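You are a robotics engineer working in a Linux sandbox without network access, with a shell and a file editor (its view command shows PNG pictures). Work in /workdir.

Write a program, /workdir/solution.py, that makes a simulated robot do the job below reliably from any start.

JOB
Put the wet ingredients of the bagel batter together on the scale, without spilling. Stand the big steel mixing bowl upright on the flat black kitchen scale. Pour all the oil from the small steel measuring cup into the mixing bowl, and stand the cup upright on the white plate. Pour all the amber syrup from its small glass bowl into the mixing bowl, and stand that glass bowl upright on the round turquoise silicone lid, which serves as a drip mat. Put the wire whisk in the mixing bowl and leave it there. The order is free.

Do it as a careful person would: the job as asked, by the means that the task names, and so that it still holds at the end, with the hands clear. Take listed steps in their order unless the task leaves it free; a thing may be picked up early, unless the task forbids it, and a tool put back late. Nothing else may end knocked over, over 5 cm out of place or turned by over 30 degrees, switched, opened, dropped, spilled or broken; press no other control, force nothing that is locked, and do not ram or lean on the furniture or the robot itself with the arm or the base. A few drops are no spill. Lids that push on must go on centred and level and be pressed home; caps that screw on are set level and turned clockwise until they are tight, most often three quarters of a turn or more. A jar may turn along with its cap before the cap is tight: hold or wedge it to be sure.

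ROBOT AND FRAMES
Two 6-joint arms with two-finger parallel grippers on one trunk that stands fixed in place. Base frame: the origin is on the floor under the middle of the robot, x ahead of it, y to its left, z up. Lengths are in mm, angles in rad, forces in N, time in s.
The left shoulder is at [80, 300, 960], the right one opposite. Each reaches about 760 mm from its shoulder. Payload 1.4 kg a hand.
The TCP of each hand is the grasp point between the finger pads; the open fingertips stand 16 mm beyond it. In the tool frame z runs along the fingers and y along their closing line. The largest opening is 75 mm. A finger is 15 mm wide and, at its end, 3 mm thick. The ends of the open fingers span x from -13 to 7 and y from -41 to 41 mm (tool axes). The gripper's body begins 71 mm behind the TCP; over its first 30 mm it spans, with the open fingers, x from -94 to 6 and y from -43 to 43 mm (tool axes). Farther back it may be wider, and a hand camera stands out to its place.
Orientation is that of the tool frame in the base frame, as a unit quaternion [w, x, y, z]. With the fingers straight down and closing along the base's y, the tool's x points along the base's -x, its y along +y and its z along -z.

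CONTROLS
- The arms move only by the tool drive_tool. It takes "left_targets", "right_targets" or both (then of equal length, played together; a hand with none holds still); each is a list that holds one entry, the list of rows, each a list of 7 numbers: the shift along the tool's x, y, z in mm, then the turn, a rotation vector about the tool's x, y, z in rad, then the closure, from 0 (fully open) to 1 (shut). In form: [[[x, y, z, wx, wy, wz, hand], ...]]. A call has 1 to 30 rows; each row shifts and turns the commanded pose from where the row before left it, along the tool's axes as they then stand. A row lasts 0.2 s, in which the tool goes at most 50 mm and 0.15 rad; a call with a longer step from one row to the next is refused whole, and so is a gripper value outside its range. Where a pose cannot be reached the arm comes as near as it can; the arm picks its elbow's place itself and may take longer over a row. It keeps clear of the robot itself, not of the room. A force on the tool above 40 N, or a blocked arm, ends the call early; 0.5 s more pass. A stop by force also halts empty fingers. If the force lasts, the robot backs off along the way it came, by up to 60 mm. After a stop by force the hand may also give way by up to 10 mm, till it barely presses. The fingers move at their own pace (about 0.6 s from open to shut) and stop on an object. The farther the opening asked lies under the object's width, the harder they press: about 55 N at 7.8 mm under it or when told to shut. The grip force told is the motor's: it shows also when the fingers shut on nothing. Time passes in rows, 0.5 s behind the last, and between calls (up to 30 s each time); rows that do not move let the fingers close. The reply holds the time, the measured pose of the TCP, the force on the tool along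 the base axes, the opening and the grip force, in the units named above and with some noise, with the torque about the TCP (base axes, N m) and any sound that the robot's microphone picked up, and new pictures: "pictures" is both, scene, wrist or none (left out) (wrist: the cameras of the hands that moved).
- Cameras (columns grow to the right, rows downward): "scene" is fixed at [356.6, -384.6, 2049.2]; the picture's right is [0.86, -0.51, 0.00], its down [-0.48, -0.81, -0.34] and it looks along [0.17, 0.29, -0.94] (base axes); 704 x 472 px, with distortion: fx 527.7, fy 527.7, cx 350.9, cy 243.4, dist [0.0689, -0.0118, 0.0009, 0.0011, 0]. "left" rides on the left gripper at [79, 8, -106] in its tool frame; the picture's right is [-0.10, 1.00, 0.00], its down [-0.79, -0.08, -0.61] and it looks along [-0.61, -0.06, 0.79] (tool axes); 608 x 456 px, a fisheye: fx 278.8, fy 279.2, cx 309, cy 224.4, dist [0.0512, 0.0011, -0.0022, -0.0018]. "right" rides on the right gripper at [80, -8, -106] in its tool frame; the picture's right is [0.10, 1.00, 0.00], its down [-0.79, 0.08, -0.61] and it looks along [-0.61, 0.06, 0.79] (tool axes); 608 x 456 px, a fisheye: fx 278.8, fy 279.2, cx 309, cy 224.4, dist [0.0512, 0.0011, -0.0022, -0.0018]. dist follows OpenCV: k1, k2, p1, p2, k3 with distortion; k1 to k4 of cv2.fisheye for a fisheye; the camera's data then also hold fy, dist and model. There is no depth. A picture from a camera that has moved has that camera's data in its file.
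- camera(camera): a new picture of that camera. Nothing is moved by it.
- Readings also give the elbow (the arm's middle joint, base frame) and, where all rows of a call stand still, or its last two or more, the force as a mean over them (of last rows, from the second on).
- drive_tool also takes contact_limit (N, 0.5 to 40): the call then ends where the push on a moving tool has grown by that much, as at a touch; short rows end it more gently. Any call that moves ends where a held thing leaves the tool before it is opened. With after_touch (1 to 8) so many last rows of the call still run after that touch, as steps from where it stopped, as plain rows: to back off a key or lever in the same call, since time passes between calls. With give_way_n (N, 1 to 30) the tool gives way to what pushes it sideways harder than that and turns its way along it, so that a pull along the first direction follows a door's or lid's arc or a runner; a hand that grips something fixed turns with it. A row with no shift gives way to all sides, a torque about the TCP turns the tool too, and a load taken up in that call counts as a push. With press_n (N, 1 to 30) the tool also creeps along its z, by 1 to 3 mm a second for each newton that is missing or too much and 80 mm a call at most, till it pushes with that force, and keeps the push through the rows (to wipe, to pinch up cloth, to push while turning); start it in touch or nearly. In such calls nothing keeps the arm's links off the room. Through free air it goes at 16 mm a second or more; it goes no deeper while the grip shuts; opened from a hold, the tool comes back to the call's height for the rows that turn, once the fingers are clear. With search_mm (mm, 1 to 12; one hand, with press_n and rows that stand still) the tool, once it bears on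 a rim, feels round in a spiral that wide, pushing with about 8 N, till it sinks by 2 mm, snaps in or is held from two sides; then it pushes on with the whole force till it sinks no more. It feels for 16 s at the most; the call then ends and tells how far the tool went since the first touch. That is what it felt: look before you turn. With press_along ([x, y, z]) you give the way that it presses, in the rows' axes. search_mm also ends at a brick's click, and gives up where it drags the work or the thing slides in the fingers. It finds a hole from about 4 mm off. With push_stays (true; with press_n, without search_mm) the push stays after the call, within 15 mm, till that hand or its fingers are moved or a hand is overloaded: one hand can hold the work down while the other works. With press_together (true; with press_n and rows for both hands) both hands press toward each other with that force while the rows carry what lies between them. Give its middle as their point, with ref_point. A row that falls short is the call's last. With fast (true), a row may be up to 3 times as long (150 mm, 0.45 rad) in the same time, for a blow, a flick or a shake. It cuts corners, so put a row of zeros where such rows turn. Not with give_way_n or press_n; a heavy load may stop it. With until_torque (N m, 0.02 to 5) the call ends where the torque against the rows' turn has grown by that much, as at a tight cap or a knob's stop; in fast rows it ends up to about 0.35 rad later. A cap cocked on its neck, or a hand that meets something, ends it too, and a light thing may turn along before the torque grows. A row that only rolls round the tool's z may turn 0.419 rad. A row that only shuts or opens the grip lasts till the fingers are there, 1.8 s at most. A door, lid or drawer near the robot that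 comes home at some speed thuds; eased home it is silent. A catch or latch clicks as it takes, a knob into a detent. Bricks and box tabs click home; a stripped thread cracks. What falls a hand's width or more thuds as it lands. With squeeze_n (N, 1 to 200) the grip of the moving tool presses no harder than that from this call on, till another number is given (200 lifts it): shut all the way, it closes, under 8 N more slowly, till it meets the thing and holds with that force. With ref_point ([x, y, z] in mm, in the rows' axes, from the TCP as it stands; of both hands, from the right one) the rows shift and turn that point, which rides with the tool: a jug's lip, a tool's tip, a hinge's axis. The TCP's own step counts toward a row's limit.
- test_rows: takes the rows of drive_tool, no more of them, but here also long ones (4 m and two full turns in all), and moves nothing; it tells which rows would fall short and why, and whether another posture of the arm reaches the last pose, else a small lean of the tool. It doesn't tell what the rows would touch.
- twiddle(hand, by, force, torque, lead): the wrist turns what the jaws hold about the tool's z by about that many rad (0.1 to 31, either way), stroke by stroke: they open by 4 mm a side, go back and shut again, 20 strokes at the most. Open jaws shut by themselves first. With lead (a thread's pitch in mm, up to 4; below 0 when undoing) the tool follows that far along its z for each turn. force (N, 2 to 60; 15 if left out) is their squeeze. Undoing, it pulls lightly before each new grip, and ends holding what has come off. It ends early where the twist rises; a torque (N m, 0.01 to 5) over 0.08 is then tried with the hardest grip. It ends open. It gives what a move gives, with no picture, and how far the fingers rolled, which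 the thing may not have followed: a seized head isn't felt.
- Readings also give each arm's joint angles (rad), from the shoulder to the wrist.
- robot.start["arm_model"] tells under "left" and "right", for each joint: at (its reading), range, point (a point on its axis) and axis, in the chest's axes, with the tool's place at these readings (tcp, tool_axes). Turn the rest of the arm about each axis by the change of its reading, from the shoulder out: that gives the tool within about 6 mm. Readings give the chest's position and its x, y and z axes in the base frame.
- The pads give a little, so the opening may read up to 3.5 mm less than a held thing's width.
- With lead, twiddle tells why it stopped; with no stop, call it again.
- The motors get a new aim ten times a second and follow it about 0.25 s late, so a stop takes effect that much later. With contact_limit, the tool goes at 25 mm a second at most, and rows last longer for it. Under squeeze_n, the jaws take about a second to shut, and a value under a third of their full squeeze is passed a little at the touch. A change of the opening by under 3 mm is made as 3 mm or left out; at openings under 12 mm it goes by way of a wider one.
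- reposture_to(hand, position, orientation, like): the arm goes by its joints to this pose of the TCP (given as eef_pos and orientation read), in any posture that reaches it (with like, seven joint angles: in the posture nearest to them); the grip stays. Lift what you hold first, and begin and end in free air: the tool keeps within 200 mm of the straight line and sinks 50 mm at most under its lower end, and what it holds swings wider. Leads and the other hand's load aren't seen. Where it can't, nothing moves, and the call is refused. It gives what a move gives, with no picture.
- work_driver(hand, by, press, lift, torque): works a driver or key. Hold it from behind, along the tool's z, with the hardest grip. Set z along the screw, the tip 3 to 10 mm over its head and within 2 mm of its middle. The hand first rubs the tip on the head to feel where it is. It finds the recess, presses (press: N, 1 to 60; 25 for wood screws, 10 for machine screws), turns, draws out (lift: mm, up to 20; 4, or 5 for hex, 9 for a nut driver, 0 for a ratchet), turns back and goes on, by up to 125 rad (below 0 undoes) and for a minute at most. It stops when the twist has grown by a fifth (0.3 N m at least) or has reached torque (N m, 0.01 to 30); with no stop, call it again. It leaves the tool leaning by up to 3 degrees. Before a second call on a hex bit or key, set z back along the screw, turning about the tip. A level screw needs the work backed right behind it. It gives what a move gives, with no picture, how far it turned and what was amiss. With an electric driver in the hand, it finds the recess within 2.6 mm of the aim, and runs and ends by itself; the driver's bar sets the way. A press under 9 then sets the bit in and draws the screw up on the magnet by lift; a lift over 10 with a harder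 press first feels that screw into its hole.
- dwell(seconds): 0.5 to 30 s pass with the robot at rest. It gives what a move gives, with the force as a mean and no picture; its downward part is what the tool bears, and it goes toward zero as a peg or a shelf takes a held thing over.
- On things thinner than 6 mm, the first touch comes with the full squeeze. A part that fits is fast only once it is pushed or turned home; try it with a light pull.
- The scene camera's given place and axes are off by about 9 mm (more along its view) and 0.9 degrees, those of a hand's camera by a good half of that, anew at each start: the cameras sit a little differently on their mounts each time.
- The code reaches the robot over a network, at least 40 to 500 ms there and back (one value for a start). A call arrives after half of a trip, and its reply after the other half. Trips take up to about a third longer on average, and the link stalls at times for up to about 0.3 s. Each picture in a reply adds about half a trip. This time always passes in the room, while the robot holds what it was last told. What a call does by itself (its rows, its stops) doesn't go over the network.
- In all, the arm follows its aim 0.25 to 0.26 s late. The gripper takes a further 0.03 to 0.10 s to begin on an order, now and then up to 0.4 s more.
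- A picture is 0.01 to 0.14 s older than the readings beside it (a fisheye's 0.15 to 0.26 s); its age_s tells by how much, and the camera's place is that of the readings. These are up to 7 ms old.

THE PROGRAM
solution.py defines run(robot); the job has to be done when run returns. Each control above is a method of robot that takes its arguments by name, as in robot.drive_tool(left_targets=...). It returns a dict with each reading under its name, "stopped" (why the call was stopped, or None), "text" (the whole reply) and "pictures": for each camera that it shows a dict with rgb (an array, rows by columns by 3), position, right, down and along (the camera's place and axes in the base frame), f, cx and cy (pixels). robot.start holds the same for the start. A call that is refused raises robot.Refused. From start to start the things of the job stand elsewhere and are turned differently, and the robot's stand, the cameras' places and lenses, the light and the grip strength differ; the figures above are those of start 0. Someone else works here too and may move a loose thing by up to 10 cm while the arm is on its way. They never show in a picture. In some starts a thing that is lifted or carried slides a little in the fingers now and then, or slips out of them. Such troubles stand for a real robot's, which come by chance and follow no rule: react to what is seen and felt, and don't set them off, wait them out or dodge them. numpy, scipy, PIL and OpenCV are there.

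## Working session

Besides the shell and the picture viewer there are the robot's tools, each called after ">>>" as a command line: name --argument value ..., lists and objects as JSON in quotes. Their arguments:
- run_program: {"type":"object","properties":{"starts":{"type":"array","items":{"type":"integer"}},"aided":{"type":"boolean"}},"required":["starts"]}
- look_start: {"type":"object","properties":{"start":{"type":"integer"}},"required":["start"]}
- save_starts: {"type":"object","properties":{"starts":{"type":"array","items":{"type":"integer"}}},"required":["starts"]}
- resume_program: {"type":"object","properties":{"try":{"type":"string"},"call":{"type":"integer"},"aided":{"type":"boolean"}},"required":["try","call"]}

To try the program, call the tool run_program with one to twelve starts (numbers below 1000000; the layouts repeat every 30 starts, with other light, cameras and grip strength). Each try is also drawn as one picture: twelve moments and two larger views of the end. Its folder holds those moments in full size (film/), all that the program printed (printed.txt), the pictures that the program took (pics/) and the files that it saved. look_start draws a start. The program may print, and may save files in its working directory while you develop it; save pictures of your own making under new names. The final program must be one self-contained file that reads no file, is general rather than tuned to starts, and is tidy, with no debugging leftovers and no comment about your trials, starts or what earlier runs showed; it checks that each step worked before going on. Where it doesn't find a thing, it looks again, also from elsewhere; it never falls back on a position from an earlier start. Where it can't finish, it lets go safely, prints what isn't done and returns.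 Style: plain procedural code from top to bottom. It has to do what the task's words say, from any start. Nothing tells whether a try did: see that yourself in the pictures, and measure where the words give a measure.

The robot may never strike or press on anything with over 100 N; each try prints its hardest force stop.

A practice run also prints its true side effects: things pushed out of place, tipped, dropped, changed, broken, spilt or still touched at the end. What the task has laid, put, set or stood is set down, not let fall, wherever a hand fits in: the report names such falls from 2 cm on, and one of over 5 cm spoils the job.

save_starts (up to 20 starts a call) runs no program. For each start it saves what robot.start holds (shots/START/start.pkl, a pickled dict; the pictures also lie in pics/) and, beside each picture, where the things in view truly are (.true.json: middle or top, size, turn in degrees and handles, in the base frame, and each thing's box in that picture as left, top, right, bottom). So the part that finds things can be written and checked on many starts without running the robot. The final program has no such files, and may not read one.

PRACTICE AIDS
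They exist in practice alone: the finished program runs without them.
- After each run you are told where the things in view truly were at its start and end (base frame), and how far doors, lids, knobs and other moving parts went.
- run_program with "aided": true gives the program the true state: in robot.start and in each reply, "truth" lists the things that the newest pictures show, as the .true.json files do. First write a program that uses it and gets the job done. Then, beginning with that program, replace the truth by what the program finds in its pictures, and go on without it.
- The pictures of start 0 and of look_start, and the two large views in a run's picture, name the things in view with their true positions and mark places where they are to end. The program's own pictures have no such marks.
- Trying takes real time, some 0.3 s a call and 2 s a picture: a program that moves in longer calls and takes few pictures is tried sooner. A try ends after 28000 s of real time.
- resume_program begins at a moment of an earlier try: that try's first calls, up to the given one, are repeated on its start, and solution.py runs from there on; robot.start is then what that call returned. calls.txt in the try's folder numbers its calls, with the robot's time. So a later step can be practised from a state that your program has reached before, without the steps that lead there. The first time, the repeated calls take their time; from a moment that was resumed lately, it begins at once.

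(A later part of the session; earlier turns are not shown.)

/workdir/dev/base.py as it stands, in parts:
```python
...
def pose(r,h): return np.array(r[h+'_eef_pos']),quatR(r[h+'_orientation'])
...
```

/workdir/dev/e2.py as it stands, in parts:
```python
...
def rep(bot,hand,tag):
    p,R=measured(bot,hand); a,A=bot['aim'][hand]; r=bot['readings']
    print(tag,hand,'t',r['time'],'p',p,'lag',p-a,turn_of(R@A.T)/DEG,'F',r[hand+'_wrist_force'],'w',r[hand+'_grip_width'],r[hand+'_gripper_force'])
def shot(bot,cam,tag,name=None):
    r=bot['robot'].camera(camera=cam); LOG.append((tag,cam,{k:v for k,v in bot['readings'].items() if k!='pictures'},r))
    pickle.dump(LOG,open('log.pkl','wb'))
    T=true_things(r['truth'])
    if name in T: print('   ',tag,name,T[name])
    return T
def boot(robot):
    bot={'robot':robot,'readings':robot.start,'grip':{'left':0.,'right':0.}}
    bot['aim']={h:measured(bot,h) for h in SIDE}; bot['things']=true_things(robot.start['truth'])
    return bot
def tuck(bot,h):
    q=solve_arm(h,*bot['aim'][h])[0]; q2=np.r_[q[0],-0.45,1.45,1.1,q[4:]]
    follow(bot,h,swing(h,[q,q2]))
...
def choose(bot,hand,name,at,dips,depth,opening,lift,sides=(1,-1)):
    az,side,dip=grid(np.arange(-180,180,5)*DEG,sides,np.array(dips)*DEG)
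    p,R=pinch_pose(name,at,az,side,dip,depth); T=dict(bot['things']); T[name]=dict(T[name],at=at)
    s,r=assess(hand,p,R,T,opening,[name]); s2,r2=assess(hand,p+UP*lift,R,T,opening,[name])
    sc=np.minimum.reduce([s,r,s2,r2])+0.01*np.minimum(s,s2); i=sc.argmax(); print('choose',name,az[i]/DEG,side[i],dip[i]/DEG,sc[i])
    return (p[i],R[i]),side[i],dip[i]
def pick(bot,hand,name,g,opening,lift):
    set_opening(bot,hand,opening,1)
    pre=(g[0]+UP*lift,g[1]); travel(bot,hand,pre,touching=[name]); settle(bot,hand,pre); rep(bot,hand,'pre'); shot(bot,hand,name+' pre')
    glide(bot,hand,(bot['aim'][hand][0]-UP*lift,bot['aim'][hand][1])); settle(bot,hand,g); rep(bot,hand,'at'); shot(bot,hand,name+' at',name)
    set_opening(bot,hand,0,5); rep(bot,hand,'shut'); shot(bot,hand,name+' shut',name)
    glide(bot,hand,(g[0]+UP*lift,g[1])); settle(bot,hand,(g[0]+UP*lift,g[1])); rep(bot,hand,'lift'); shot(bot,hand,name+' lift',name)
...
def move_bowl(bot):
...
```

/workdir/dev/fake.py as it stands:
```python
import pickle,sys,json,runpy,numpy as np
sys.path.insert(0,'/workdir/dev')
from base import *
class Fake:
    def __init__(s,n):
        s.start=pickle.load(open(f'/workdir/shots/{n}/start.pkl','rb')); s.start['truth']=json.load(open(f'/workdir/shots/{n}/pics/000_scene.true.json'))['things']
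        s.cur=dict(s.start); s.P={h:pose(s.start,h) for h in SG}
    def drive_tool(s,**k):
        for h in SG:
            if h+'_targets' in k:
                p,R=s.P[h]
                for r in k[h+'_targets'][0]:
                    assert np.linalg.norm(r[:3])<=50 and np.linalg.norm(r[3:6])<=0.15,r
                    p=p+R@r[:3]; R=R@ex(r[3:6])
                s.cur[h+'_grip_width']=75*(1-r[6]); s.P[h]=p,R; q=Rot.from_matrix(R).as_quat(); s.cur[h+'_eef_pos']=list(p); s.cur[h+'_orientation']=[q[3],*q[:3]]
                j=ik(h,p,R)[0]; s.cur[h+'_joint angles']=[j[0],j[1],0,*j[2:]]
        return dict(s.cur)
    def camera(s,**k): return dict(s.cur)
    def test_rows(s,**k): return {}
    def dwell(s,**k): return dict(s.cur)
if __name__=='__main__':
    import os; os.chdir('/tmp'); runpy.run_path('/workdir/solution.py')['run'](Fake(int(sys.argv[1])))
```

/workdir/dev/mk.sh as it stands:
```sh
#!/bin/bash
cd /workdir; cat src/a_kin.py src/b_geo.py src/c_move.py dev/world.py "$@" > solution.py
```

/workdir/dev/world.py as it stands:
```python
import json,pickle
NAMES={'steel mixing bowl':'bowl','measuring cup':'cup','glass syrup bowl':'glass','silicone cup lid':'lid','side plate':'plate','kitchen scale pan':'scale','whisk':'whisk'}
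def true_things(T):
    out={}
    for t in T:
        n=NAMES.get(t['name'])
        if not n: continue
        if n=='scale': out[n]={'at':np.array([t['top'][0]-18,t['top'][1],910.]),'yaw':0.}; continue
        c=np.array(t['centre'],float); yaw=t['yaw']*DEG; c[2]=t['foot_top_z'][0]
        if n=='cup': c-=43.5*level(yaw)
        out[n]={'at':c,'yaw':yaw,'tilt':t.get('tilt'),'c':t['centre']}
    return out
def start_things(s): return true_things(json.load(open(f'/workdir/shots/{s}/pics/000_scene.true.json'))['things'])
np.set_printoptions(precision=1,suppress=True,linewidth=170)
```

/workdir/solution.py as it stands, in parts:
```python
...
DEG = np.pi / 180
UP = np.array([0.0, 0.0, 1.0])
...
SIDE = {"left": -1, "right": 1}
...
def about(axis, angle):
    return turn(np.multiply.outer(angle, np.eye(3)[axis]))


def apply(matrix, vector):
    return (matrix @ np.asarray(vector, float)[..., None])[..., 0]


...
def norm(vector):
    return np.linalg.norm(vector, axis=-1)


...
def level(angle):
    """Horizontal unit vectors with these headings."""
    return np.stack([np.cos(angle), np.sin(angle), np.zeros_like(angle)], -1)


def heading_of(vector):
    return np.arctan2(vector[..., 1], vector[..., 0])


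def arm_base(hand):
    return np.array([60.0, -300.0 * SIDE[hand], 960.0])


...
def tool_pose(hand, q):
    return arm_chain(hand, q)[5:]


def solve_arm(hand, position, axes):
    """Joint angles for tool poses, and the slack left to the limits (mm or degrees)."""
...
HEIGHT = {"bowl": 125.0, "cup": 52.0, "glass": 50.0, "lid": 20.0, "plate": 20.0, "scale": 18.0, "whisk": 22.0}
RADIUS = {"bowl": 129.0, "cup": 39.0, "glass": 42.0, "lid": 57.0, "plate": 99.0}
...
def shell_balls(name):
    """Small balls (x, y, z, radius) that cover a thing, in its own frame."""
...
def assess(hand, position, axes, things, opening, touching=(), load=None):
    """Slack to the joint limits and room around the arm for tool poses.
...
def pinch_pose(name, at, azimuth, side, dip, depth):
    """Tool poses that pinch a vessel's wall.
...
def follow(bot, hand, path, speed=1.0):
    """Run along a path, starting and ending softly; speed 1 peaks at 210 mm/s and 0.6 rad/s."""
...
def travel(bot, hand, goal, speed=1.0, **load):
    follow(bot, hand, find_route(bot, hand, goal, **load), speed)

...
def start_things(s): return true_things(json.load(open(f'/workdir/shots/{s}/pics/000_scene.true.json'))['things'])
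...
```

View /workdir/dev/m0.png

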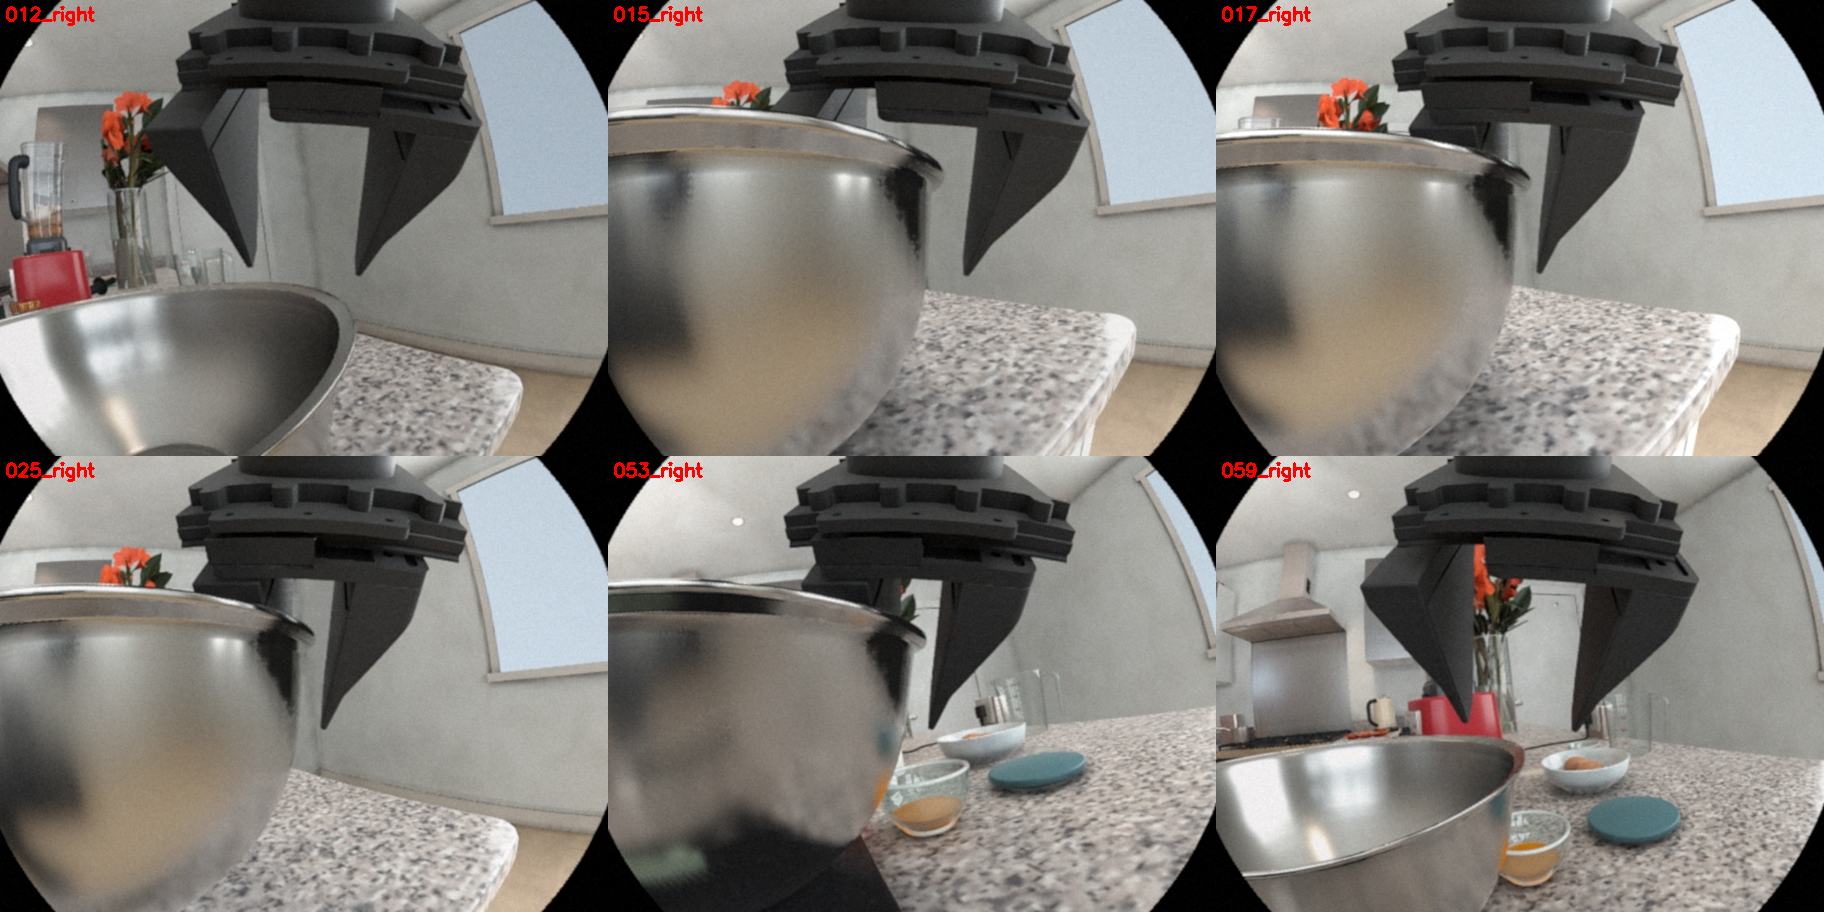

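View /workdir/dev/m1.png

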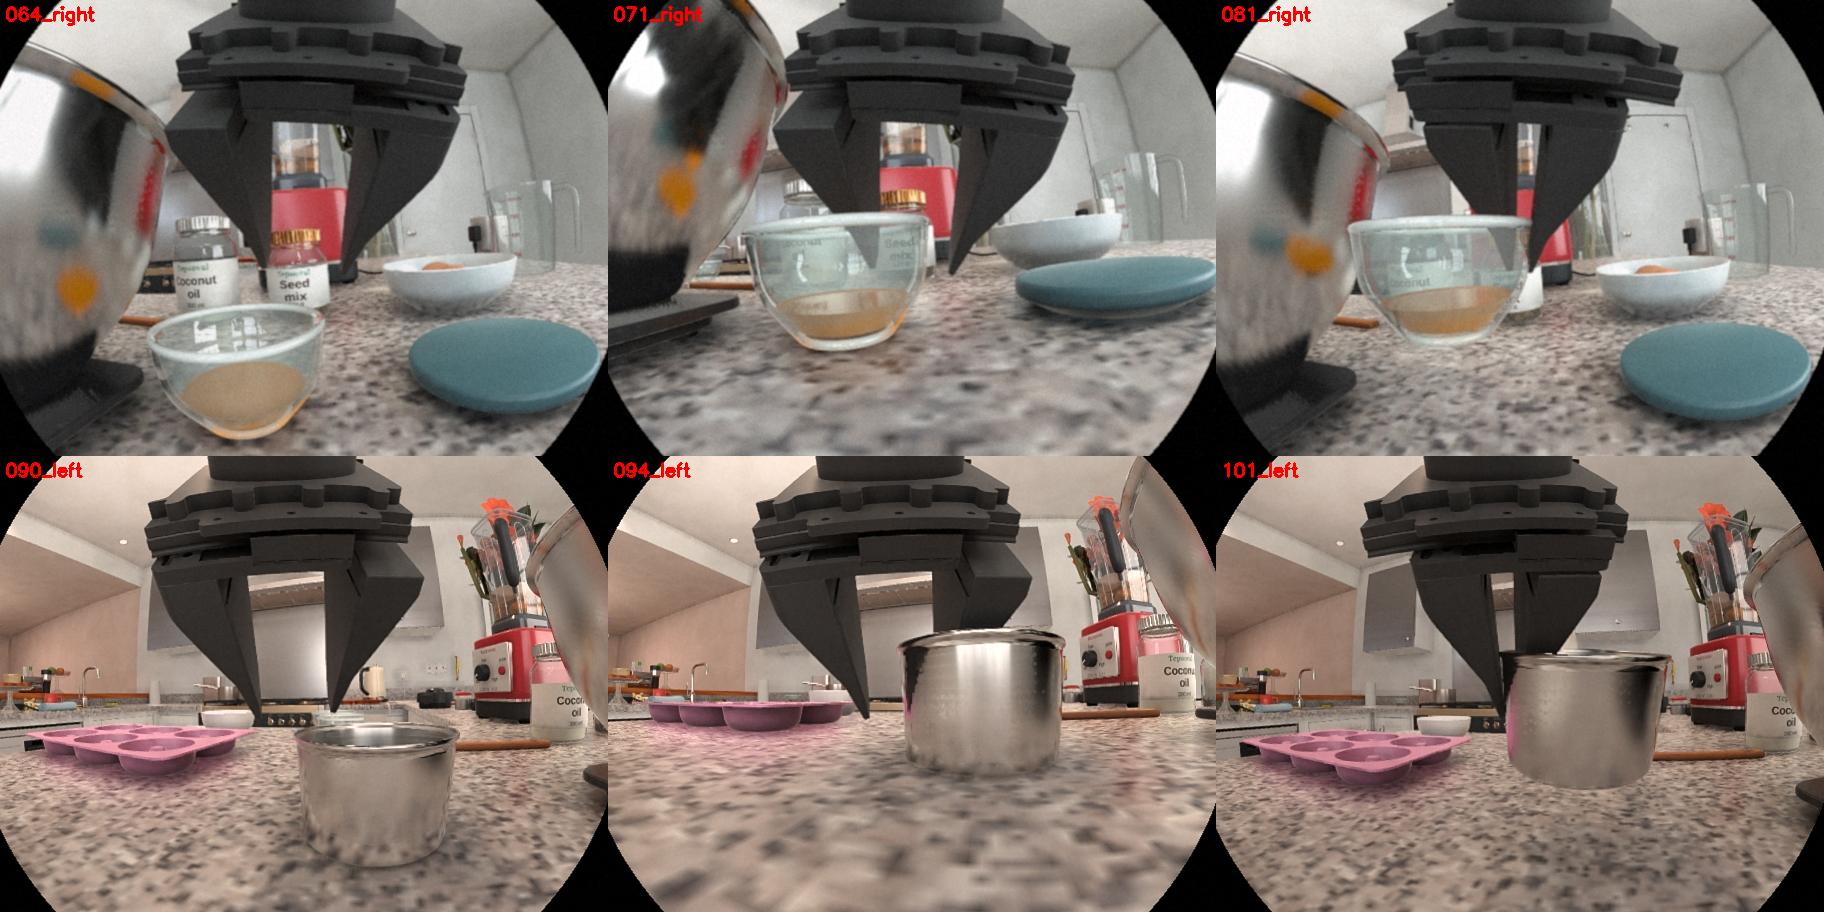

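```bash
cd /workdir; cat runs/009_start19/calls.txt | awk 'NR<5 || NR>75' | cut -c1-150; cat > dev/e4.py <<'EOF'
def holding_pose(held, at, axes):
    """Tool poses that bring a held thing's frame to these poses."""
    tool = axes @ held["axes"].T
    return at - apply(tool, held["at"]), tool

def held_balls(name, held):
    balls = shell_balls(name)
    return np.c_[balls[:, :3] @ held["axes"].T + held["at"], balls[:, 3]]

def pour_poses(name, held, plan, tilt):
    spin, first, last, x, y, high, low = np.moveaxis(plan, -1, 0)[..., None]
    share = np.clip(tilt / (110 * DEG), 0, 1)
    axes = about(2, first + (last - first) * share) @ about(1, tilt + 0 * spin) @ about(2, -spin)
    height = high + (low - high) * np.clip(tilt / (80 * DEG), 0, 1)
    lip = np.stack([x + 0 * height, y + 0 * height, height], -1)
    return holding_pose(held, lip - apply(axes, RADIUS[name] * level(spin) + UP * HEIGHT[name]), axes)

def plan_pour(bot, hand, name, held, full=125*DEG):
    bowl = bot["things"]["bowl"]["at"]
    away = heading_of(-(held["axes"].T @ -held["at"]))
    rng = np.random.default_rng(0)
    n = 6000
    tilt = np.linspace(0, full, 8)
    reach = heading_of(bowl - arm_base(hand))
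    forward = heading_of(held["axes"][2])
    mean = np.array([away, reach + away - forward, reach + away - forward, *bowl[:2], bowl[2] + 205, bowl[2] + 155])
    spread = np.array([0.6, 0.6, 0.6, 35, 35, 15, 15])
    load = held_balls(name, held)
    for _ in range(4):
        plans = mean + spread * rng.standard_normal((n, 7))
        p, R = pour_poses(name, held, plans, tilt)
        slack = solve_arm(hand, p, R)[1].min(-1)
        landing = plans[:, 3:5] + 15 * level(plans[:, 2])[:, :2] - bowl[:2]
        cost = 0.2 * np.maximum(norm(landing) - 25, 0) + 0.05 * (plans[:, 5] + plans[:, 6] - 2 * bowl[2] - 300) + 6 * np.abs(plans[:, 1] - plans[:, 2]) + 10 * np.maximum(np.abs(plans[:, 0] - away) - 0.4, 0) + 2 * np.maximum(12 - slack, 0)
        keep = np.argsort(cost)[:200]
        room = assess(hand, p[keep], R[keep], bot["things"], 7, (), load)[1].min(-1)
        cost = cost[keep] + 2 * np.maximum(30 - room, 0)
        best = np.argsort(cost)[:20]
        mean, spread = plans[keep[best]].mean(0), plans[keep[best]].std(0) * 1.2
        n = 600
    i = keep[best[0]]
    print('pour', name, 'spin', (plans[i, 0] - away) / DEG, plans[i, 1:3] / DEG, plans[i, 3:] - bowl[[0, 1, 2, 2]], 'slack', slack[i], 'room', room[best[0]])
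    return plans[i]

def held_of(pose, thing):
    return {"at": pose[1].T @ (thing["at"] - pose[0]), "axes": pose[1].T @ about(2, thing["yaw"])}

def pour(bot, hand, name, held, tilts):
    plan = plan_pour(bot, hand, name, held)
    p, R = pour_poses(name, held, plan, np.array([0.0]))
    travel(bot, hand, (p[0], R[0]), 0.5, load=held_balls(name, held), upright=held["axes"][:, 2])
    t0 = 0
    for t in tilts:
        follow(bot, hand, pour_poses(name, held, plan, np.linspace(t0, t, 12) * DEG), 0.5); t0 = t
        bot['readings'] = bot['robot'].dwell(seconds=2); rep(bot, hand, f'tilt {t}'); shot(bot, hand, f'{name} {t}', name); shot(bot, 'scene', f'{name} {t}')
    follow(bot, hand, pour_poses(name, held, plan, np.linspace(t0, 0, 22) * DEG), 0.8); shot(bot, hand, f'{name} back', name)
EOF
cat > dev/t4.py <<'EOF'
import time
def run(_):
  for s in (19,0,6,16,20,2,8,12,13,14):
    T=start_things(s); T['bowl']={'at':T['scale']['at']+[18,0,18],'yaw':0.}; bot={'things':T}; print(s,T['scale']['at'])
    for h,name,side in (('right','glass',1),('left','cup',-1)):
        at=np.array([700,-300*SIDE[h],910.]); p,R=pinch_pose(name,at,np.array(90*side*DEG),side,33*DEG,14)
        held=held_of((p,R),{'at':at,'yaw':0.}); b={'things':{k:v for k,v in T.items() if k!=name}}
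        t=time.time(); plan_pour(b,h,name,held); 
    print(time.time()-t)
run(0)
EOF
dev/mk.sh dev/e2.py dev/e4.py dev/t4.py; python3 solution.py
```

```text
1 3.2 s drive_tool
2 6.4 s drive_tool
3 6.5 s test_rows
4 7.6 s drive_tool
76 113.6 s camera
77 115.5 s drive_tool
78 115.6 s camera
79 117.8 s drive_tool
80 119.4 s drive_tool
81 121.0 s drive_tool
82 121.2 s camera
19 [610. -60. 910.]
pour glass spin 14.613984444255117 [119.3 154.7] [-23.5  -9.1 156.8 183.2] slack 12.328847712977785 room 33.88097430614428
pour cup spin -18.113454029409837 [-114.5 -161.7] [-72.6  45.4 207.8 169.2] slack 9.194983061005962 room 32.87949769622614
0.778184175491333
0 [610. -60. 910.]
pour glass spin 14.613984444255117 [119.3 154.7] [-23.5  -9.1 156.8 183.2] slack 12.328847712977785 room 33.88097430614428
pour cup spin -18.113454029409837 [-114.5 -161.7] [-72.6  45.4 207.8 169.2] slack 9.194983061005962 room 32.87949769622614
0.7583773136138916
6 [610.  90. 910.]
pour glass spin 24.473434231084735 [117.1 149.6] [-77.8 -83.6 208.6 184.9] slack 10.181400922861494 room 35.71143228846768
pour cup spin -10.052495198993341 [-101.3 -165.7] [-24.2   0.2 179.4 193.5] slack 12.601055609249388 room 34.23410839388316
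0.8453524112701416
16 [610.  90. 910.]
pour glass spin 24.473434231084735 [117.1 149.6] [-77.8 -83.6 208.6 184.9] slack 10.181400922861494 room 35.71143228846768
pour cup spin -10.052495198993341 [-101.3 -165.7] [-24.2   0.2 179.4 193.5] slack 12.601055609249388 room 34.23410839388316
0.7222020626068115
20 [610. 140. 910.]
pour glass spin 24.911062586457035 [124.3 151.3] [ -54.5 -148.7  187.   202.6] slack 13.518080436325693 room 37.94021878155002
pour cup spin -9.899547912699552 [-106.5 -164.4] [-25.4   5.1 192.7 189.4] slack 15.251724645607402 room 30.65212871098563
0.7419397830963135
2 [ 610. -160.  910.]
pour glass spin 18.96308801659056 [116.8 149.6] [ -3.3 -14.6 160.  193.1] slack 15.40413988061305 room 31.14855617430753
pour cup spin -12.415986425223135 [-105.8 -176.3] [-79.3 150.3 181.  169.4] slack 11.996847096945194 room 38.00309539006165
0.6225383281707764
8 [610.  40. 910.]
pour glass spin 20.110958273378312 [118.2 153.3] [-59.8 -45.9 201.1 167. ] slack 11.276565245528737 room 31.43904314919436
pour cup spin -10.325962610089451 [-107.9 -169.2] [-44.2  13.  189.2 179.6] slack 12.469956912374137 room 31.775249124025187
0.7940237522125244
12 [610. -60. 910.]
pour glass spin 14.613984444255117 [119.3 154.7] [-23.5  -9.1 156.8 183.2] slack 12.328847712977785 room 33.88097430614428
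pour cup spin -18.113454029409837 [-114.5 -161.7] [-72.6  45.4 207.8 169.2] slack 9.194983061005962 room 32.87949769622614
0.6915743350982666
13 [610.  40. 910.]
pour glass spin 20.110958273378312 [118.2 153.3] [-59.8 -45.9 201.1 167. ] slack 11.276565245528737 room 31.43904314919436
pour cup spin -10.325962610089451 [-107.9 -169.2] [-44.2  13.  189.2 179.6] slack 12.469956912374137 room 31.775249124025187
0.7064099311828613
14 [610. -60. 910.]
pour glass spin 14.613984444255117 [119.3 154.7] [-23.5  -9.1 156.8 183.2] slack 12.328847712977785 room 33.88097430614428
pour cup spin -18.113454029409837 [-114.5 -161.7] [-72.6  45.4 207.8 169.2] slack 9.194983061005962 room 32.87949769622614
0.7307324409484863
```

```bash
cd /workdir; cat > dev/e4.py <<'EOF'
def holding_pose(held, at, axes):
    """Tool poses that bring a held thing's frame to these poses."""
    tool = axes @ held["axes"].T
    return at - apply(tool, held["at"]), tool

def held_balls(name, held):
    balls = shell_balls(name)
    return np.c_[balls[:, :3] @ held["axes"].T + held["at"], balls[:, 3]]

def search(cost, mean, spread, rounds=5, count=300):
    """The parameters of least cost, by sampling ever closer around the best ones."""
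    rng = np.random.default_rng(0)
    best = np.array([mean], float)
    for _ in range(rounds):
        tried = np.vstack([best, best.mean(0) + spread * rng.standard_normal((count, len(mean)))])
        costs = cost(tried)
        best = tried[np.argsort(costs)[:count // 15]]
        spread = 0.3 * np.asarray(spread) + 0.8 * best.std(0)
    return best[0], costs.min()

def short_of(value, wanted):
    return np.maximum(wanted - value, 0)

def tilted_pose(name, held, tilt, plan):
    spin, heading = plan[..., 0], plan[..., 1]
    axes = about(2, heading) @ about(1, tilt) @ about(2, -spin)
    return holding_pose(held, plan[..., 2:] - apply(axes, RADIUS[name] * level(spin) + UP * HEIGHT[name]), axes)

def plan_pour(bot, hand, name, held):
    bowl = bot["things"]["bowl"]["at"]
    away = heading_of(held["axes"].T @ held["at"])
    facing = heading_of(bowl - arm_base(hand)) + away - heading_of(held["axes"][2])
    load = held_balls(name, held)
    plans = {}
    for tilt, neighbour in ((38, None), (58, 38), (78, 58), (98, 78), (118, 98), (20, 38), (0, 20)):
        before = plans.get(neighbour, np.r_[away, facing, bowl + 180 * UP])
        def cost(plan):
            slack, room = assess(hand, *tilted_pose(name, held, tilt * DEG, plan), bot["things"], 7, (), load)
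            off = norm(plan[:, 2:4] + 12 * level(plan[:, 1])[:, :2] - bowl[:2])
            change = (((plan - before) / [0.1, 0.1, 12, 12, 12])**2).sum(-1)
            return (3 * short_of(slack, 8) + 2 * short_of(room, 28) + 40 * short_of(1.0, np.abs(plan[:, 0] - away))
                    + (tilt > 30) * ((off / 12)**2 + 0.15 * (plan[:, 4] - bowl[2])) + (1 if neighbour else 0.1) * change)
        plans[tilt] = search(cost, before, [0.3, 0.3, 30, 30, 20])[0]
    tilts = sorted(plans)
    if VERB:
      for t in tilts:
        s, r = assess(hand, *[x[None] for x in tilted_pose(name, held, t * DEG, plans[t])], bot["things"], 7, (), load)
        print('  ', name, t, (plans[t][:2] - [away, 0]) / DEG, plans[t][2:] - bowl, norm(plans[t][2:4] - bowl[:2]).round(), s, r, solve_arm(hand, *tilted_pose(name, held, t * DEG, plans[t]))[0] / DEG)
    return np.array(tilts), np.array([solve_arm(hand, *tilted_pose(name, held, t * DEG, plans[t]))[0] for t in tilts])
VERB=True
def held_of(pose, thing):
    return {"at": pose[1].T @ (thing["at"] - pose[0]), "axes": pose[1].T @ about(2, thing["yaw"])}

def pour(bot, hand, name, held, tilts):
    T, Q = plan_pour(bot, hand, name, held)
    path = lambda a, b: tool_pose(hand, np.stack([np.interp(np.linspace(a, b, 24), T, Q[:, j]) for j in range(6)], -1))
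    travel(bot, hand, tool_pose(hand, Q[0]), 0.5, load=held_balls(name, held), upright=held["axes"][:, 2])
    t0 = 0
    for t in tilts:
        follow(bot, hand, path(t0, t), 0.5); t0 = t
        bot['readings'] = bot['robot'].dwell(seconds=2); rep(bot, hand, f'tilt {t}'); shot(bot, hand, f'{name} {t}', name); shot(bot, 'scene', f'{name} {t}')
    follow(bot, hand, path(t0, 0), 0.8); shot(bot, hand, f'{name} back', name)
EOF
sed -i 's/for s in (19,0,6,16,20,2,8,12,13,14)/for s in (19,6,20,2)/' dev/t4.py
dev/mk.sh dev/e2.py dev/e4.py dev/t4.py; python3 solution.py
```

```text
19 [610. -60. 910.]
   glass 0 [  5.4 105.6] [ -5.7   0.7 145.1] 6.0 [26.7] [27.9] [13.7 37.8 50.8 34.3 84.5  4.8]
   glass 20 [  7.2 104.4] [ -3.3  -4.5 112.4] 6.0 [32.7] [28.5] [ 19.3  36.7  54.8  30.9 102.6  -7.4]
   glass 38 [  6.6 106. ] [ -0.3 -11.  106.7] 11.0 [29.2] [28.] [ 23.5  38.1  52.5  29.3 113.6 -22.4]
   glass 58 [  5.7 105.1] [  2.6 -12.3  94.3] 13.0 [33.2] [33.2] [ 29.2  40.1  55.1  20.4 128.1 -39.3]
   glass 78 [  5.7 103.9] [  4.4 -13.6  81.4] 14.0 [37.3] [31.3] [ 34.1  42.8  62.    1.1 140.7 -61.3]
   glass 98 [  1.5 104.2] [ 12.3 -26.5 100.5] 29.0 [28.9] [28.4] [ 35.9  46.9  61.3 -13.4 145.2 -89.1]
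   glass 118 [-16.7 101.1] [ 10.1 -49.3 119.5] 50.0 [9.2] [26.] [  36.8   59.7   36.5    5.3  156.3 -108.8]
   cup 0 [ -24.3 -132.5] [-51.4  16.3 149.3] 54.0 [8.6] [28.4] [26.9 46.3 34.8 41.9 91.3  3.2]
   cup 20 [ -26.  -137.2] [-22.9  12.3 134.3] 26.0 [7.8] [32.4] [ 29.9  49.4  33.7  32.1 100.7 -13.5]
   cup 38 [ -21.4 -138.1] [ -3.9  11.1 133.3] 12.0 [9.5] [30.6] [ 31.9  49.8  35.8  22.6 104.6 -31.6]
   cup 58 [ -21.4 -138.8] [  2.6  10.5 122.7] 11.0 [37.4] [29.5] [ 35.6  43.4  57.6  -4.1 111.8 -50.8]
   cup 78 [ -20.9 -139.3] [  6.6  10.4 114.6] 12.0 [45.8] [28.4] [ 38.5  43.4  70.5 -29.  114.2 -72.2]
   cup 98 [ -12.9 -137.2] [ 11.5   7.7 129.9] 14.0 [22.2] [28.3] [ 41.2  46.6  68.6 -35.3 115.9 -95.7]
   cup 118 [ -13.4 -152.2] [ 10.9  15.6 170. ] 19.0 [8.3] [27.] [  36.9   40.9   83.1  -53.7   92.2 -109.7]
1.228675127029419
6 [610.  90. 910.]
   glass 0 [ 25.1 128.5] [-66.9  -2.  149.4] 67.0 [8.1] [27.7] [31.5 46.8 34.1 42.1 96.9 12.8]
   glass 20 [ 28.4 127.4] [-30.5 -11.8 120.3] 33.0 [9.] [28.2] [ 34.4  49.8  35.2  31.9 113.   -1.3]
   glass 38 [ 28.9 127. ] [-14.5 -15.1  96.2] 21.0 [23.] [29.] [ 37.6  48.   48.1  12.  123.8 -18.5]
   glass 58 [ 24.8 127.8] [ -9.5 -13.5  95. ] 17.0 [31.5] [28.3] [ 40.9  48.2  54.   -4.6 127.9 -42.5]
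   glass 78 [ 18.8 126. ] [  0.1 -18.9  91. ] 19.0 [33.1] [27.8] [ 43.3  51.9  55.  -18.  131.  -67.5]
   glass 98 [ 13.2 123.6] [  8.4 -16.6 115.2] 19.0 [16.6] [28.] [ 46.   60.4  42.9 -23.1 134.1 -93.6]
   glass 118 [ 13.8 139.1] [ 19.  -18.4 158.2] 26.0 [6.8] [27.4] [  43.1   51.    64.5  -44.5  111.1 -111.1]
   cup 0 [ -11.3 -106.1] [ -3.9   1.4 161.2] 4.0 [24.6] [28.4] [13.2 36.3 49.3 37.4 91.1  3.1]
   cup 20 [ -12.3 -105.2] [ -4.6   4.9 143.7] 7.0 [30.7] [28.9] [ 18.8  34.4  53.5  32.8 108.  -10.2]
   cup 38 [ -10.9 -105.6] [  2.4   8.9 133.8] 9.0 [32.3] [28.4] [ 22.8  35.6  54.5  26.6 118.7 -25.9]
   cup 58 [ -10.5 -106.5] [  5.    9.7 121.5] 11.0 [48.1] [30.4] [ 27.7  35.2  63.7   9.9 129.9 -46.2]
   cup 78 [ -11.4 -107.4] [  6.2   9.6 112.2] 11.0 [40.5] [29.7] [ 31.8  36.6  74.9 -17.  137.5 -72. ]
   cup 98 [  -9.1 -109.8] [  9.3  13.3 126.4] 16.0 [18.4] [28.5] [ 33.7  39.1  79.8 -37.6 136.1 -99.5]
   cup 118 [ -13.2 -131.2] [ 10.5  15.2 170.6] 18.0 [3.8] [27.7] [  28.8   31.    99.6  -60.7  104.5 -114.2]
1.2779371738433838
20 [610. 140. 910.]
   glass 0 [ 36.9 137.4] [-80.7 -28.6 135.7] 86.0 [8.9] [5.3] [ 35.4  48.   35.   40.6 102.5  16.5]
   glass 20 [ 38.6 143.1] [-52.  -25.5 129.8] 58.0 [7.9] [28.1] [ 37.4  50.9  33.8  28.4 110.   -2.2]
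   glass 38 [ 38.2 133.1] [-16.9 -23.  109.8] 29.0 [7.4] [27.1] [ 41.5  56.8  33.2  13.4 128.7 -16.7]
   glass 58 [ 31.9 135.8] [ -7.6 -19.3 104.6] 21.0 [18.1] [28.1] [ 43.2  55.1  44.2  -7.9 126.1 -42.7]
   glass 78 [ 24.7 133.6] [ -3.3 -15.6 107.3] 16.0 [16.7] [28.3] [ 46.1  58.9  43.  -18.9 127.5 -67.8]
   glass 98 [ 17.4 136.9] [  4.7 -13.9 120.7] 15.0 [17.9] [28.4] [ 47.2  60.6  44.  -27.  121.6 -91. ]
   glass 118 [ 14.6 143.3] [ 15.1 -15.2 161.2] 21.0 [7.4] [28.9] [  46.2   58.9   49.7  -38.   109.8 -110.5]
   cup 0 [  -8.2 -106.1] [ -5.2  10.2 160.8] 11.0 [31.1] [28.2] [ 5.4 33.5 53.8 36.1 82.  -2.9]
   cup 20 [  -8.6 -105.7] [ -0.5   6.4 145.6] 6.0 [33.9] [28.1] [ 11.6  32.5  55.5  32.6  98.3 -16. ]
   cup 38 [  -7.3 -104.3] [  2.9   6.3 134.9] 7.0 [39.2] [28.] [ 17.1  32.1  58.7  26.7 112.2 -29.4]
   cup 58 [  -7.9 -105.3] [  5.1   7.8 124.7] 9.0 [53.4] [28.9] [ 22.4  30.8  68.5  10.6 124.6 -48.1]
   cup 78 [  -8.9 -106.1] [  5.9   8.4 116. ] 10.0 [44.6] [28.4] [ 27.   31.4  80.4 -14.9 133.4 -71.8]
   cup 98 [  -8.6 -107.7] [  9.2  12.2 126.3] 15.0 [19.1] [28.1] [ 29.2  34.6  86.9 -39.2 133.8 -98.9]
   cup 118 [ -13.8 -130.7] [  4.6  19.5 171. ] 20.0 [5.9] [28.] [  22.8   25.7  108.1  -64.    99.1 -112. ]
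1.338374376296997
2 [ 610. -160.  910.]
   glass 0 [-1.3 91.4] [ -1.    3.1 144.7] 3.0 [50.2] [28.1] [ 3.8 29.1 64.7 29.2 82.5  3.5]
   glass 20 [ 1.  90.4] [  1.5  -3.  110. ] 3.0 [49.5] [28.4] [  9.8  30.   64.4  30.  101.3  -8. ]
   glass 38 [ 0.5 92.2] [  1.9  -7.9 105.7] 8.0 [38.5] [30.4] [ 14.6  33.   58.3  32.6 113.3 -21.8]
   glass 58 [ 0.9 92.2] [ 0.6 -8.1 93.2] 8.0 [41.6] [37.4] [ 21.1  35.1  60.1  25.9 129.4 -36.6]
   glass 78 [-0.4 91.5] [  1.6 -10.8  80.4] 11.0 [35.2] [41.5] [ 26.1  39.1  63.1  13.3 142.8 -56.1]
   glass 98 [-1.  92.5] [  5.7 -28.1  99.5] 29.0 [28.8] [28.2] [ 28.   40.8  69.5 -10.8 149.2 -86.2]
   glass 118 [-15.9  89.9] [ 10.7 -49.  123.7] 50.0 [9.5] [27.7] [  28.3   52.3   49.7   -0.9  158.6 -108.5]
   cup 0 [ -40.9 -151.3] [-95.3  49.7 131.3] 108.0 [9.3] [1.4] [35.9 48.2 35.6 39.5 97.   6.9]
   cup 20 [ -42.2 -156. ] [-61.8  31.6 129.2] 69.0 [8.2] [27.2] [ 38.6  52.   34.2  24.8 104.6  -9.5]
   cup 38 [ -38.8 -156.7] [-26.4  19.1 117.4] 33.0 [10.2] [31.] [ 39.6  55.7  36.6   7.2 106.3 -27. ]
   cup 58 [ -32.4 -157.2] [-11.9  18.1 114.3] 22.0 [24.9] [28.3] [ 40.6  53.   49.5 -13.4 104.  -47.9]
   cup 78 [ -25.4 -156.2] [ -1.7  17.7 117.3] 18.0 [33.6] [28.] [ 42.   53.3  55.4 -27.1 102.1 -69.2]
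   cup 98 [ -17.  -154.4] [  7.5  11.6 134.1] 14.0 [26.3] [28.5] [ 44.   56.5  52.2 -31.5 101.4 -91.7]
   cup 118 [ -14.1 -158. ] [ 13.1   9.7 169.7] 16.0 [8.4] [26.7] [  43.5   57.4   53.8  -41.4   92.8 -109.6]
0.9607594013214111
```

```bash
cd /workdir; cat > dev/e5.py <<'EOF'
VERB=False
def run(robot):
    bot=boot(robot); tuck(bot,'right'); tuck(bot,'left')
    move_bowl(bot)
    T=bot['things']; h='right'
    T['bowl']=true_things(bot['readings']['truth'])['bowl']; T['bowl']['at'][2]=928
    g,side,dip=choose(bot,h,'glass',T['glass']['at'],[30,33],12,35,50,[1])
    pick(bot,h,'glass',g,35,50)
    held=held_of(g,T.pop('glass'))
    pour(bot,h,'glass',held,[20,30,38,45,55,65,75,85,95,95,105,105,115,115])
    travel(bot,h,(g[0]+[-150,-60,150],g[1]),upright=held['axes'][:,2]); shot(bot,'scene','after')
    h='left'
    g,side,dip=choose(bot,h,'cup',T['cup']['at'],[30,33],6,35,50,[-1])
    pick(bot,h,'cup',g,35,50)
    held=held_of(g,T.pop('cup'))
    pour(bot,h,'cup',held,[30,45,60,75,85,95,105,115])
    travel(bot,h,(g[0]+[-150,60,150],g[1]),upright=held['axes'][:,2]); shot(bot,'scene','after')
EOF
dev/mk.sh dev/e2.py dev/e4.py dev/e5.py; python3 dev/fake.py 19 | tail -3
```

```text
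tilt 115 left t 0.0 p [ 450.3 -330.8 1146.3] lag [-0. -0.  0.] [ 0.  0. -0.] F [0.2, -1.1, 0.1] w 0.0 0.0
    cup 115 cup {'at': array([688.5, 160. , 910. ]), 'yaw': 0.0, 'tilt': 0, 'c': [732.0, 160.0, 936.0]}
    cup back cup {'at': array([688.5, 160. , 910. ]), 'yaw': 0.0, 'tilt': 0, 'c': [732.0, 160.0, 936.0]}
```

>>> run_program --starts '[19]' --aided true

```text
start 19: the program crashed; ended at 209 s after 144 calls; force stops 0; side effects: syrup bowl is still touched; measuring cup is still touched; picture: runs/010_start19/film.png
truly, at the start (base frame, mm): steel mixing bowl middle [500.0, -418.0, 972.0], turned 97.0 degrees; kitchen scale pan top [628.0, -60.0, 928.0], turned -90.0 degrees; measuring cup middle [732.0, 160.0, 936.0], turned 0.0 degrees; side plate middle [473.0, 290.0, 920.0], turned -107.0 degrees; glass syrup bowl middle [705.0, -206.0, 935.0], turned 1.0 degrees; silicone cup lid middle [720.0, -350.0, 920.0], turned -90.0 degrees; whisk middle [440.0, -50.0, 937.0], turned 90.0 degrees; baking unit top drawer middle [609.0, 250.0, 723.0], slid to 0.0 (shut 0.0, open 380.0); bowl cupboard drawer middle [609.0, -375.0, 734.0], slid to 0.0 (shut 0.0, open 380.0)
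truly, at the end (base frame, mm): steel mixing bowl middle [652.0, -46.0, 990.0], turned 95.0 degrees; kitchen scale pan top [628.0, -60.0, 928.0], turned -90.0 degrees; measuring cup middle [724.0, 155.0, 981.0], turned -9.0 degrees; side plate middle [473.0, 290.0, 920.0], turned -107.0 degrees; glass syrup bowl middle [553.0, -269.0, 1076.0], turned 8.0 degrees; silicone cup lid middle [720.0, -350.0, 920.0], turned -90.0 degrees; whisk middle [440.0, -50.0, 937.0], turned 90.0 degrees; kitchen scale tare button middle [524.0, -115.0, 929.0], slid to -0.0 (shut 0.0, open 2.0); pastry brush middle [879.0, 46.0, 914.0], turned 82.0 degrees; kitchen scale middle [610.0, -60.0, 919.0], turned -90.0 degrees; glass onion flake bowl middle [940.0, 200.0, 929.0], turned -90.0 degrees; pink ring mould middle [800.0, 444.0, 923.0], turned -90.0 degrees; egg middle [870.0, -392.0, 936.0], turned 167.0 degrees; glass sesame bowl middle [1040.0, 230.0, 929.0], turned -90.0 degrees; lid middle [910.0, -215.0, 1004.0], turned -90.0 degrees; egg bowl middle [885.0, -390.0, 935.0], turned -90.0 degrees
truly, parts that move: baking unit top drawer slides from 0 (shut) to 380 (open) mm: 0 at the start, 0 to 0 on the way, 0 at the end; bowl cupboard drawer slides from 0 (shut) to 380 (open) mm: 0 at the start, 0 to 0 on the way, 0 at the end; kitchen scale tare button slides from 0 (shut) to 2 (open) mm: -0 at the start, -0 to -0 on the way, -0 at the end
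1., 1028.]), 'yaw': 0.47123889803846897, 'tilt': 105, 'c': [680.0, -71.0, 1077.0]}
tilt 115 right t 163.9 p [ 655.5  -49.  1137. ] lag [  5.2   2.3 -19.1] [-0.6  2.5 -0.2] F [5.9, 3.9, -0.7] w 7.2 60.0
    glass 115 glass {'at': array([ 681.,  -66., 1043.]), 'yaw': 0.6981317007977318, 'tilt': 113, 'c': [681.0, -66.0, 1095.0]}
tilt 115 right t 168.5 p [ 655.5  -49.3 1137.1] lag [  5.2   2.  -19. ] [-0.6  2.5 -0.2] F [4.8, 3.8, -1.3] w 7.2 60.0
    glass 115 glass {'at': array([ 681.,  -66., 1043.]), 'yaw': 0.6981317007977318, 'tilt': 113, 'c': [681.0, -66.0, 1095.0]}
    glass back glass {'at': array([ 654., -100.,  998.]), 'yaw': 0.06981317007977318, 'tilt': 6, 'c': [654.0, -100.0, 1029.0]}
choose cup -75.0 -1.0 33.0 26.04350864094912
pre left t 189.3 p [ 670.2  192.4 1011.9] lag [-0.  -0.4  3.4] [-0.2 -0.3  0.2] F [-5.3, 1.6, -1.3] w 35.2 0.1
at left t 197.9 p [667.8 193.9 962.6] lag [ -0.7  -0.6 -10.8] [0.2 1.  0.1] F [-1.5, -0.4, -1.7] w 35.2 0.1
    cup at cup {'at': array([684.5, 161. , 910. ]), 'yaw': 0.0, 'tilt': 0, 'c': [728.0, 161.0, 936.0]}
shut left t 200.0 p [668.7 193.8 965.1] lag [ 0.2 -0.7 -8.3] [0.1 0.7 0.2] F [-0.6, 0.0, -0.5] w 6.8 59.8
    cup shut cup {'at': array([679.2, 162.6, 909. ]), 'yaw': -0.17453292519943295, 'tilt': 3, 'c': [722.0, 155.0, 939.0]}
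lift left t 208.6 p [ 670.7  192.9 1008.2] lag [ -1.3   0.4 -19.7] [ 1.   2.5 -0.2] F [7.1, -1.4, 0.0] w 6.4 59.7
    cup lift cup {'at': array([681. , 161.8, 951. ]), 'yaw': -0.15707963267948966, 'tilt': 2, 'c': [724.0, 155.0, 981.0]}
Traceback (most recent call last):
  File "solution.py", line 519, in run
    pour(bot,h,'cup',held,[30,45,60,75,85,95,105,115])
    ~~~~^^^^^^^^^^^^^^^^^^^^^^^^^^^^^^^^^^^^^^^^^^^^^^
  File "solution.py", line 498, in pour
    travel(bot, hand, tool_pose(hand, Q[0]), 0.5, load=held_balls(name, held), upright=held["axes"][:, 2])
    ~~~~~~^^^^^^^^^^^^^^^^^^^^^^^^^^^^^^^^^^^^^^^^^^^^^^^^^^^^^^^^^^^^^^^^^^^^^^^^^^^^^^^^^^^^^^^^^^^^^^^^
  File "solution.py", line 379, in travel
    follow(bot, hand, find_route(bot, hand, goal, **load), speed)
                      ~~~~~~~~~~^^^^^^^^^^^^^^^^^^^^^^^^^
  File "solution.py", line 374, in find_route
    raise Setback(f"no free way for the {hand} arm")
<run_path>.Setback: no free way for the left arm
```

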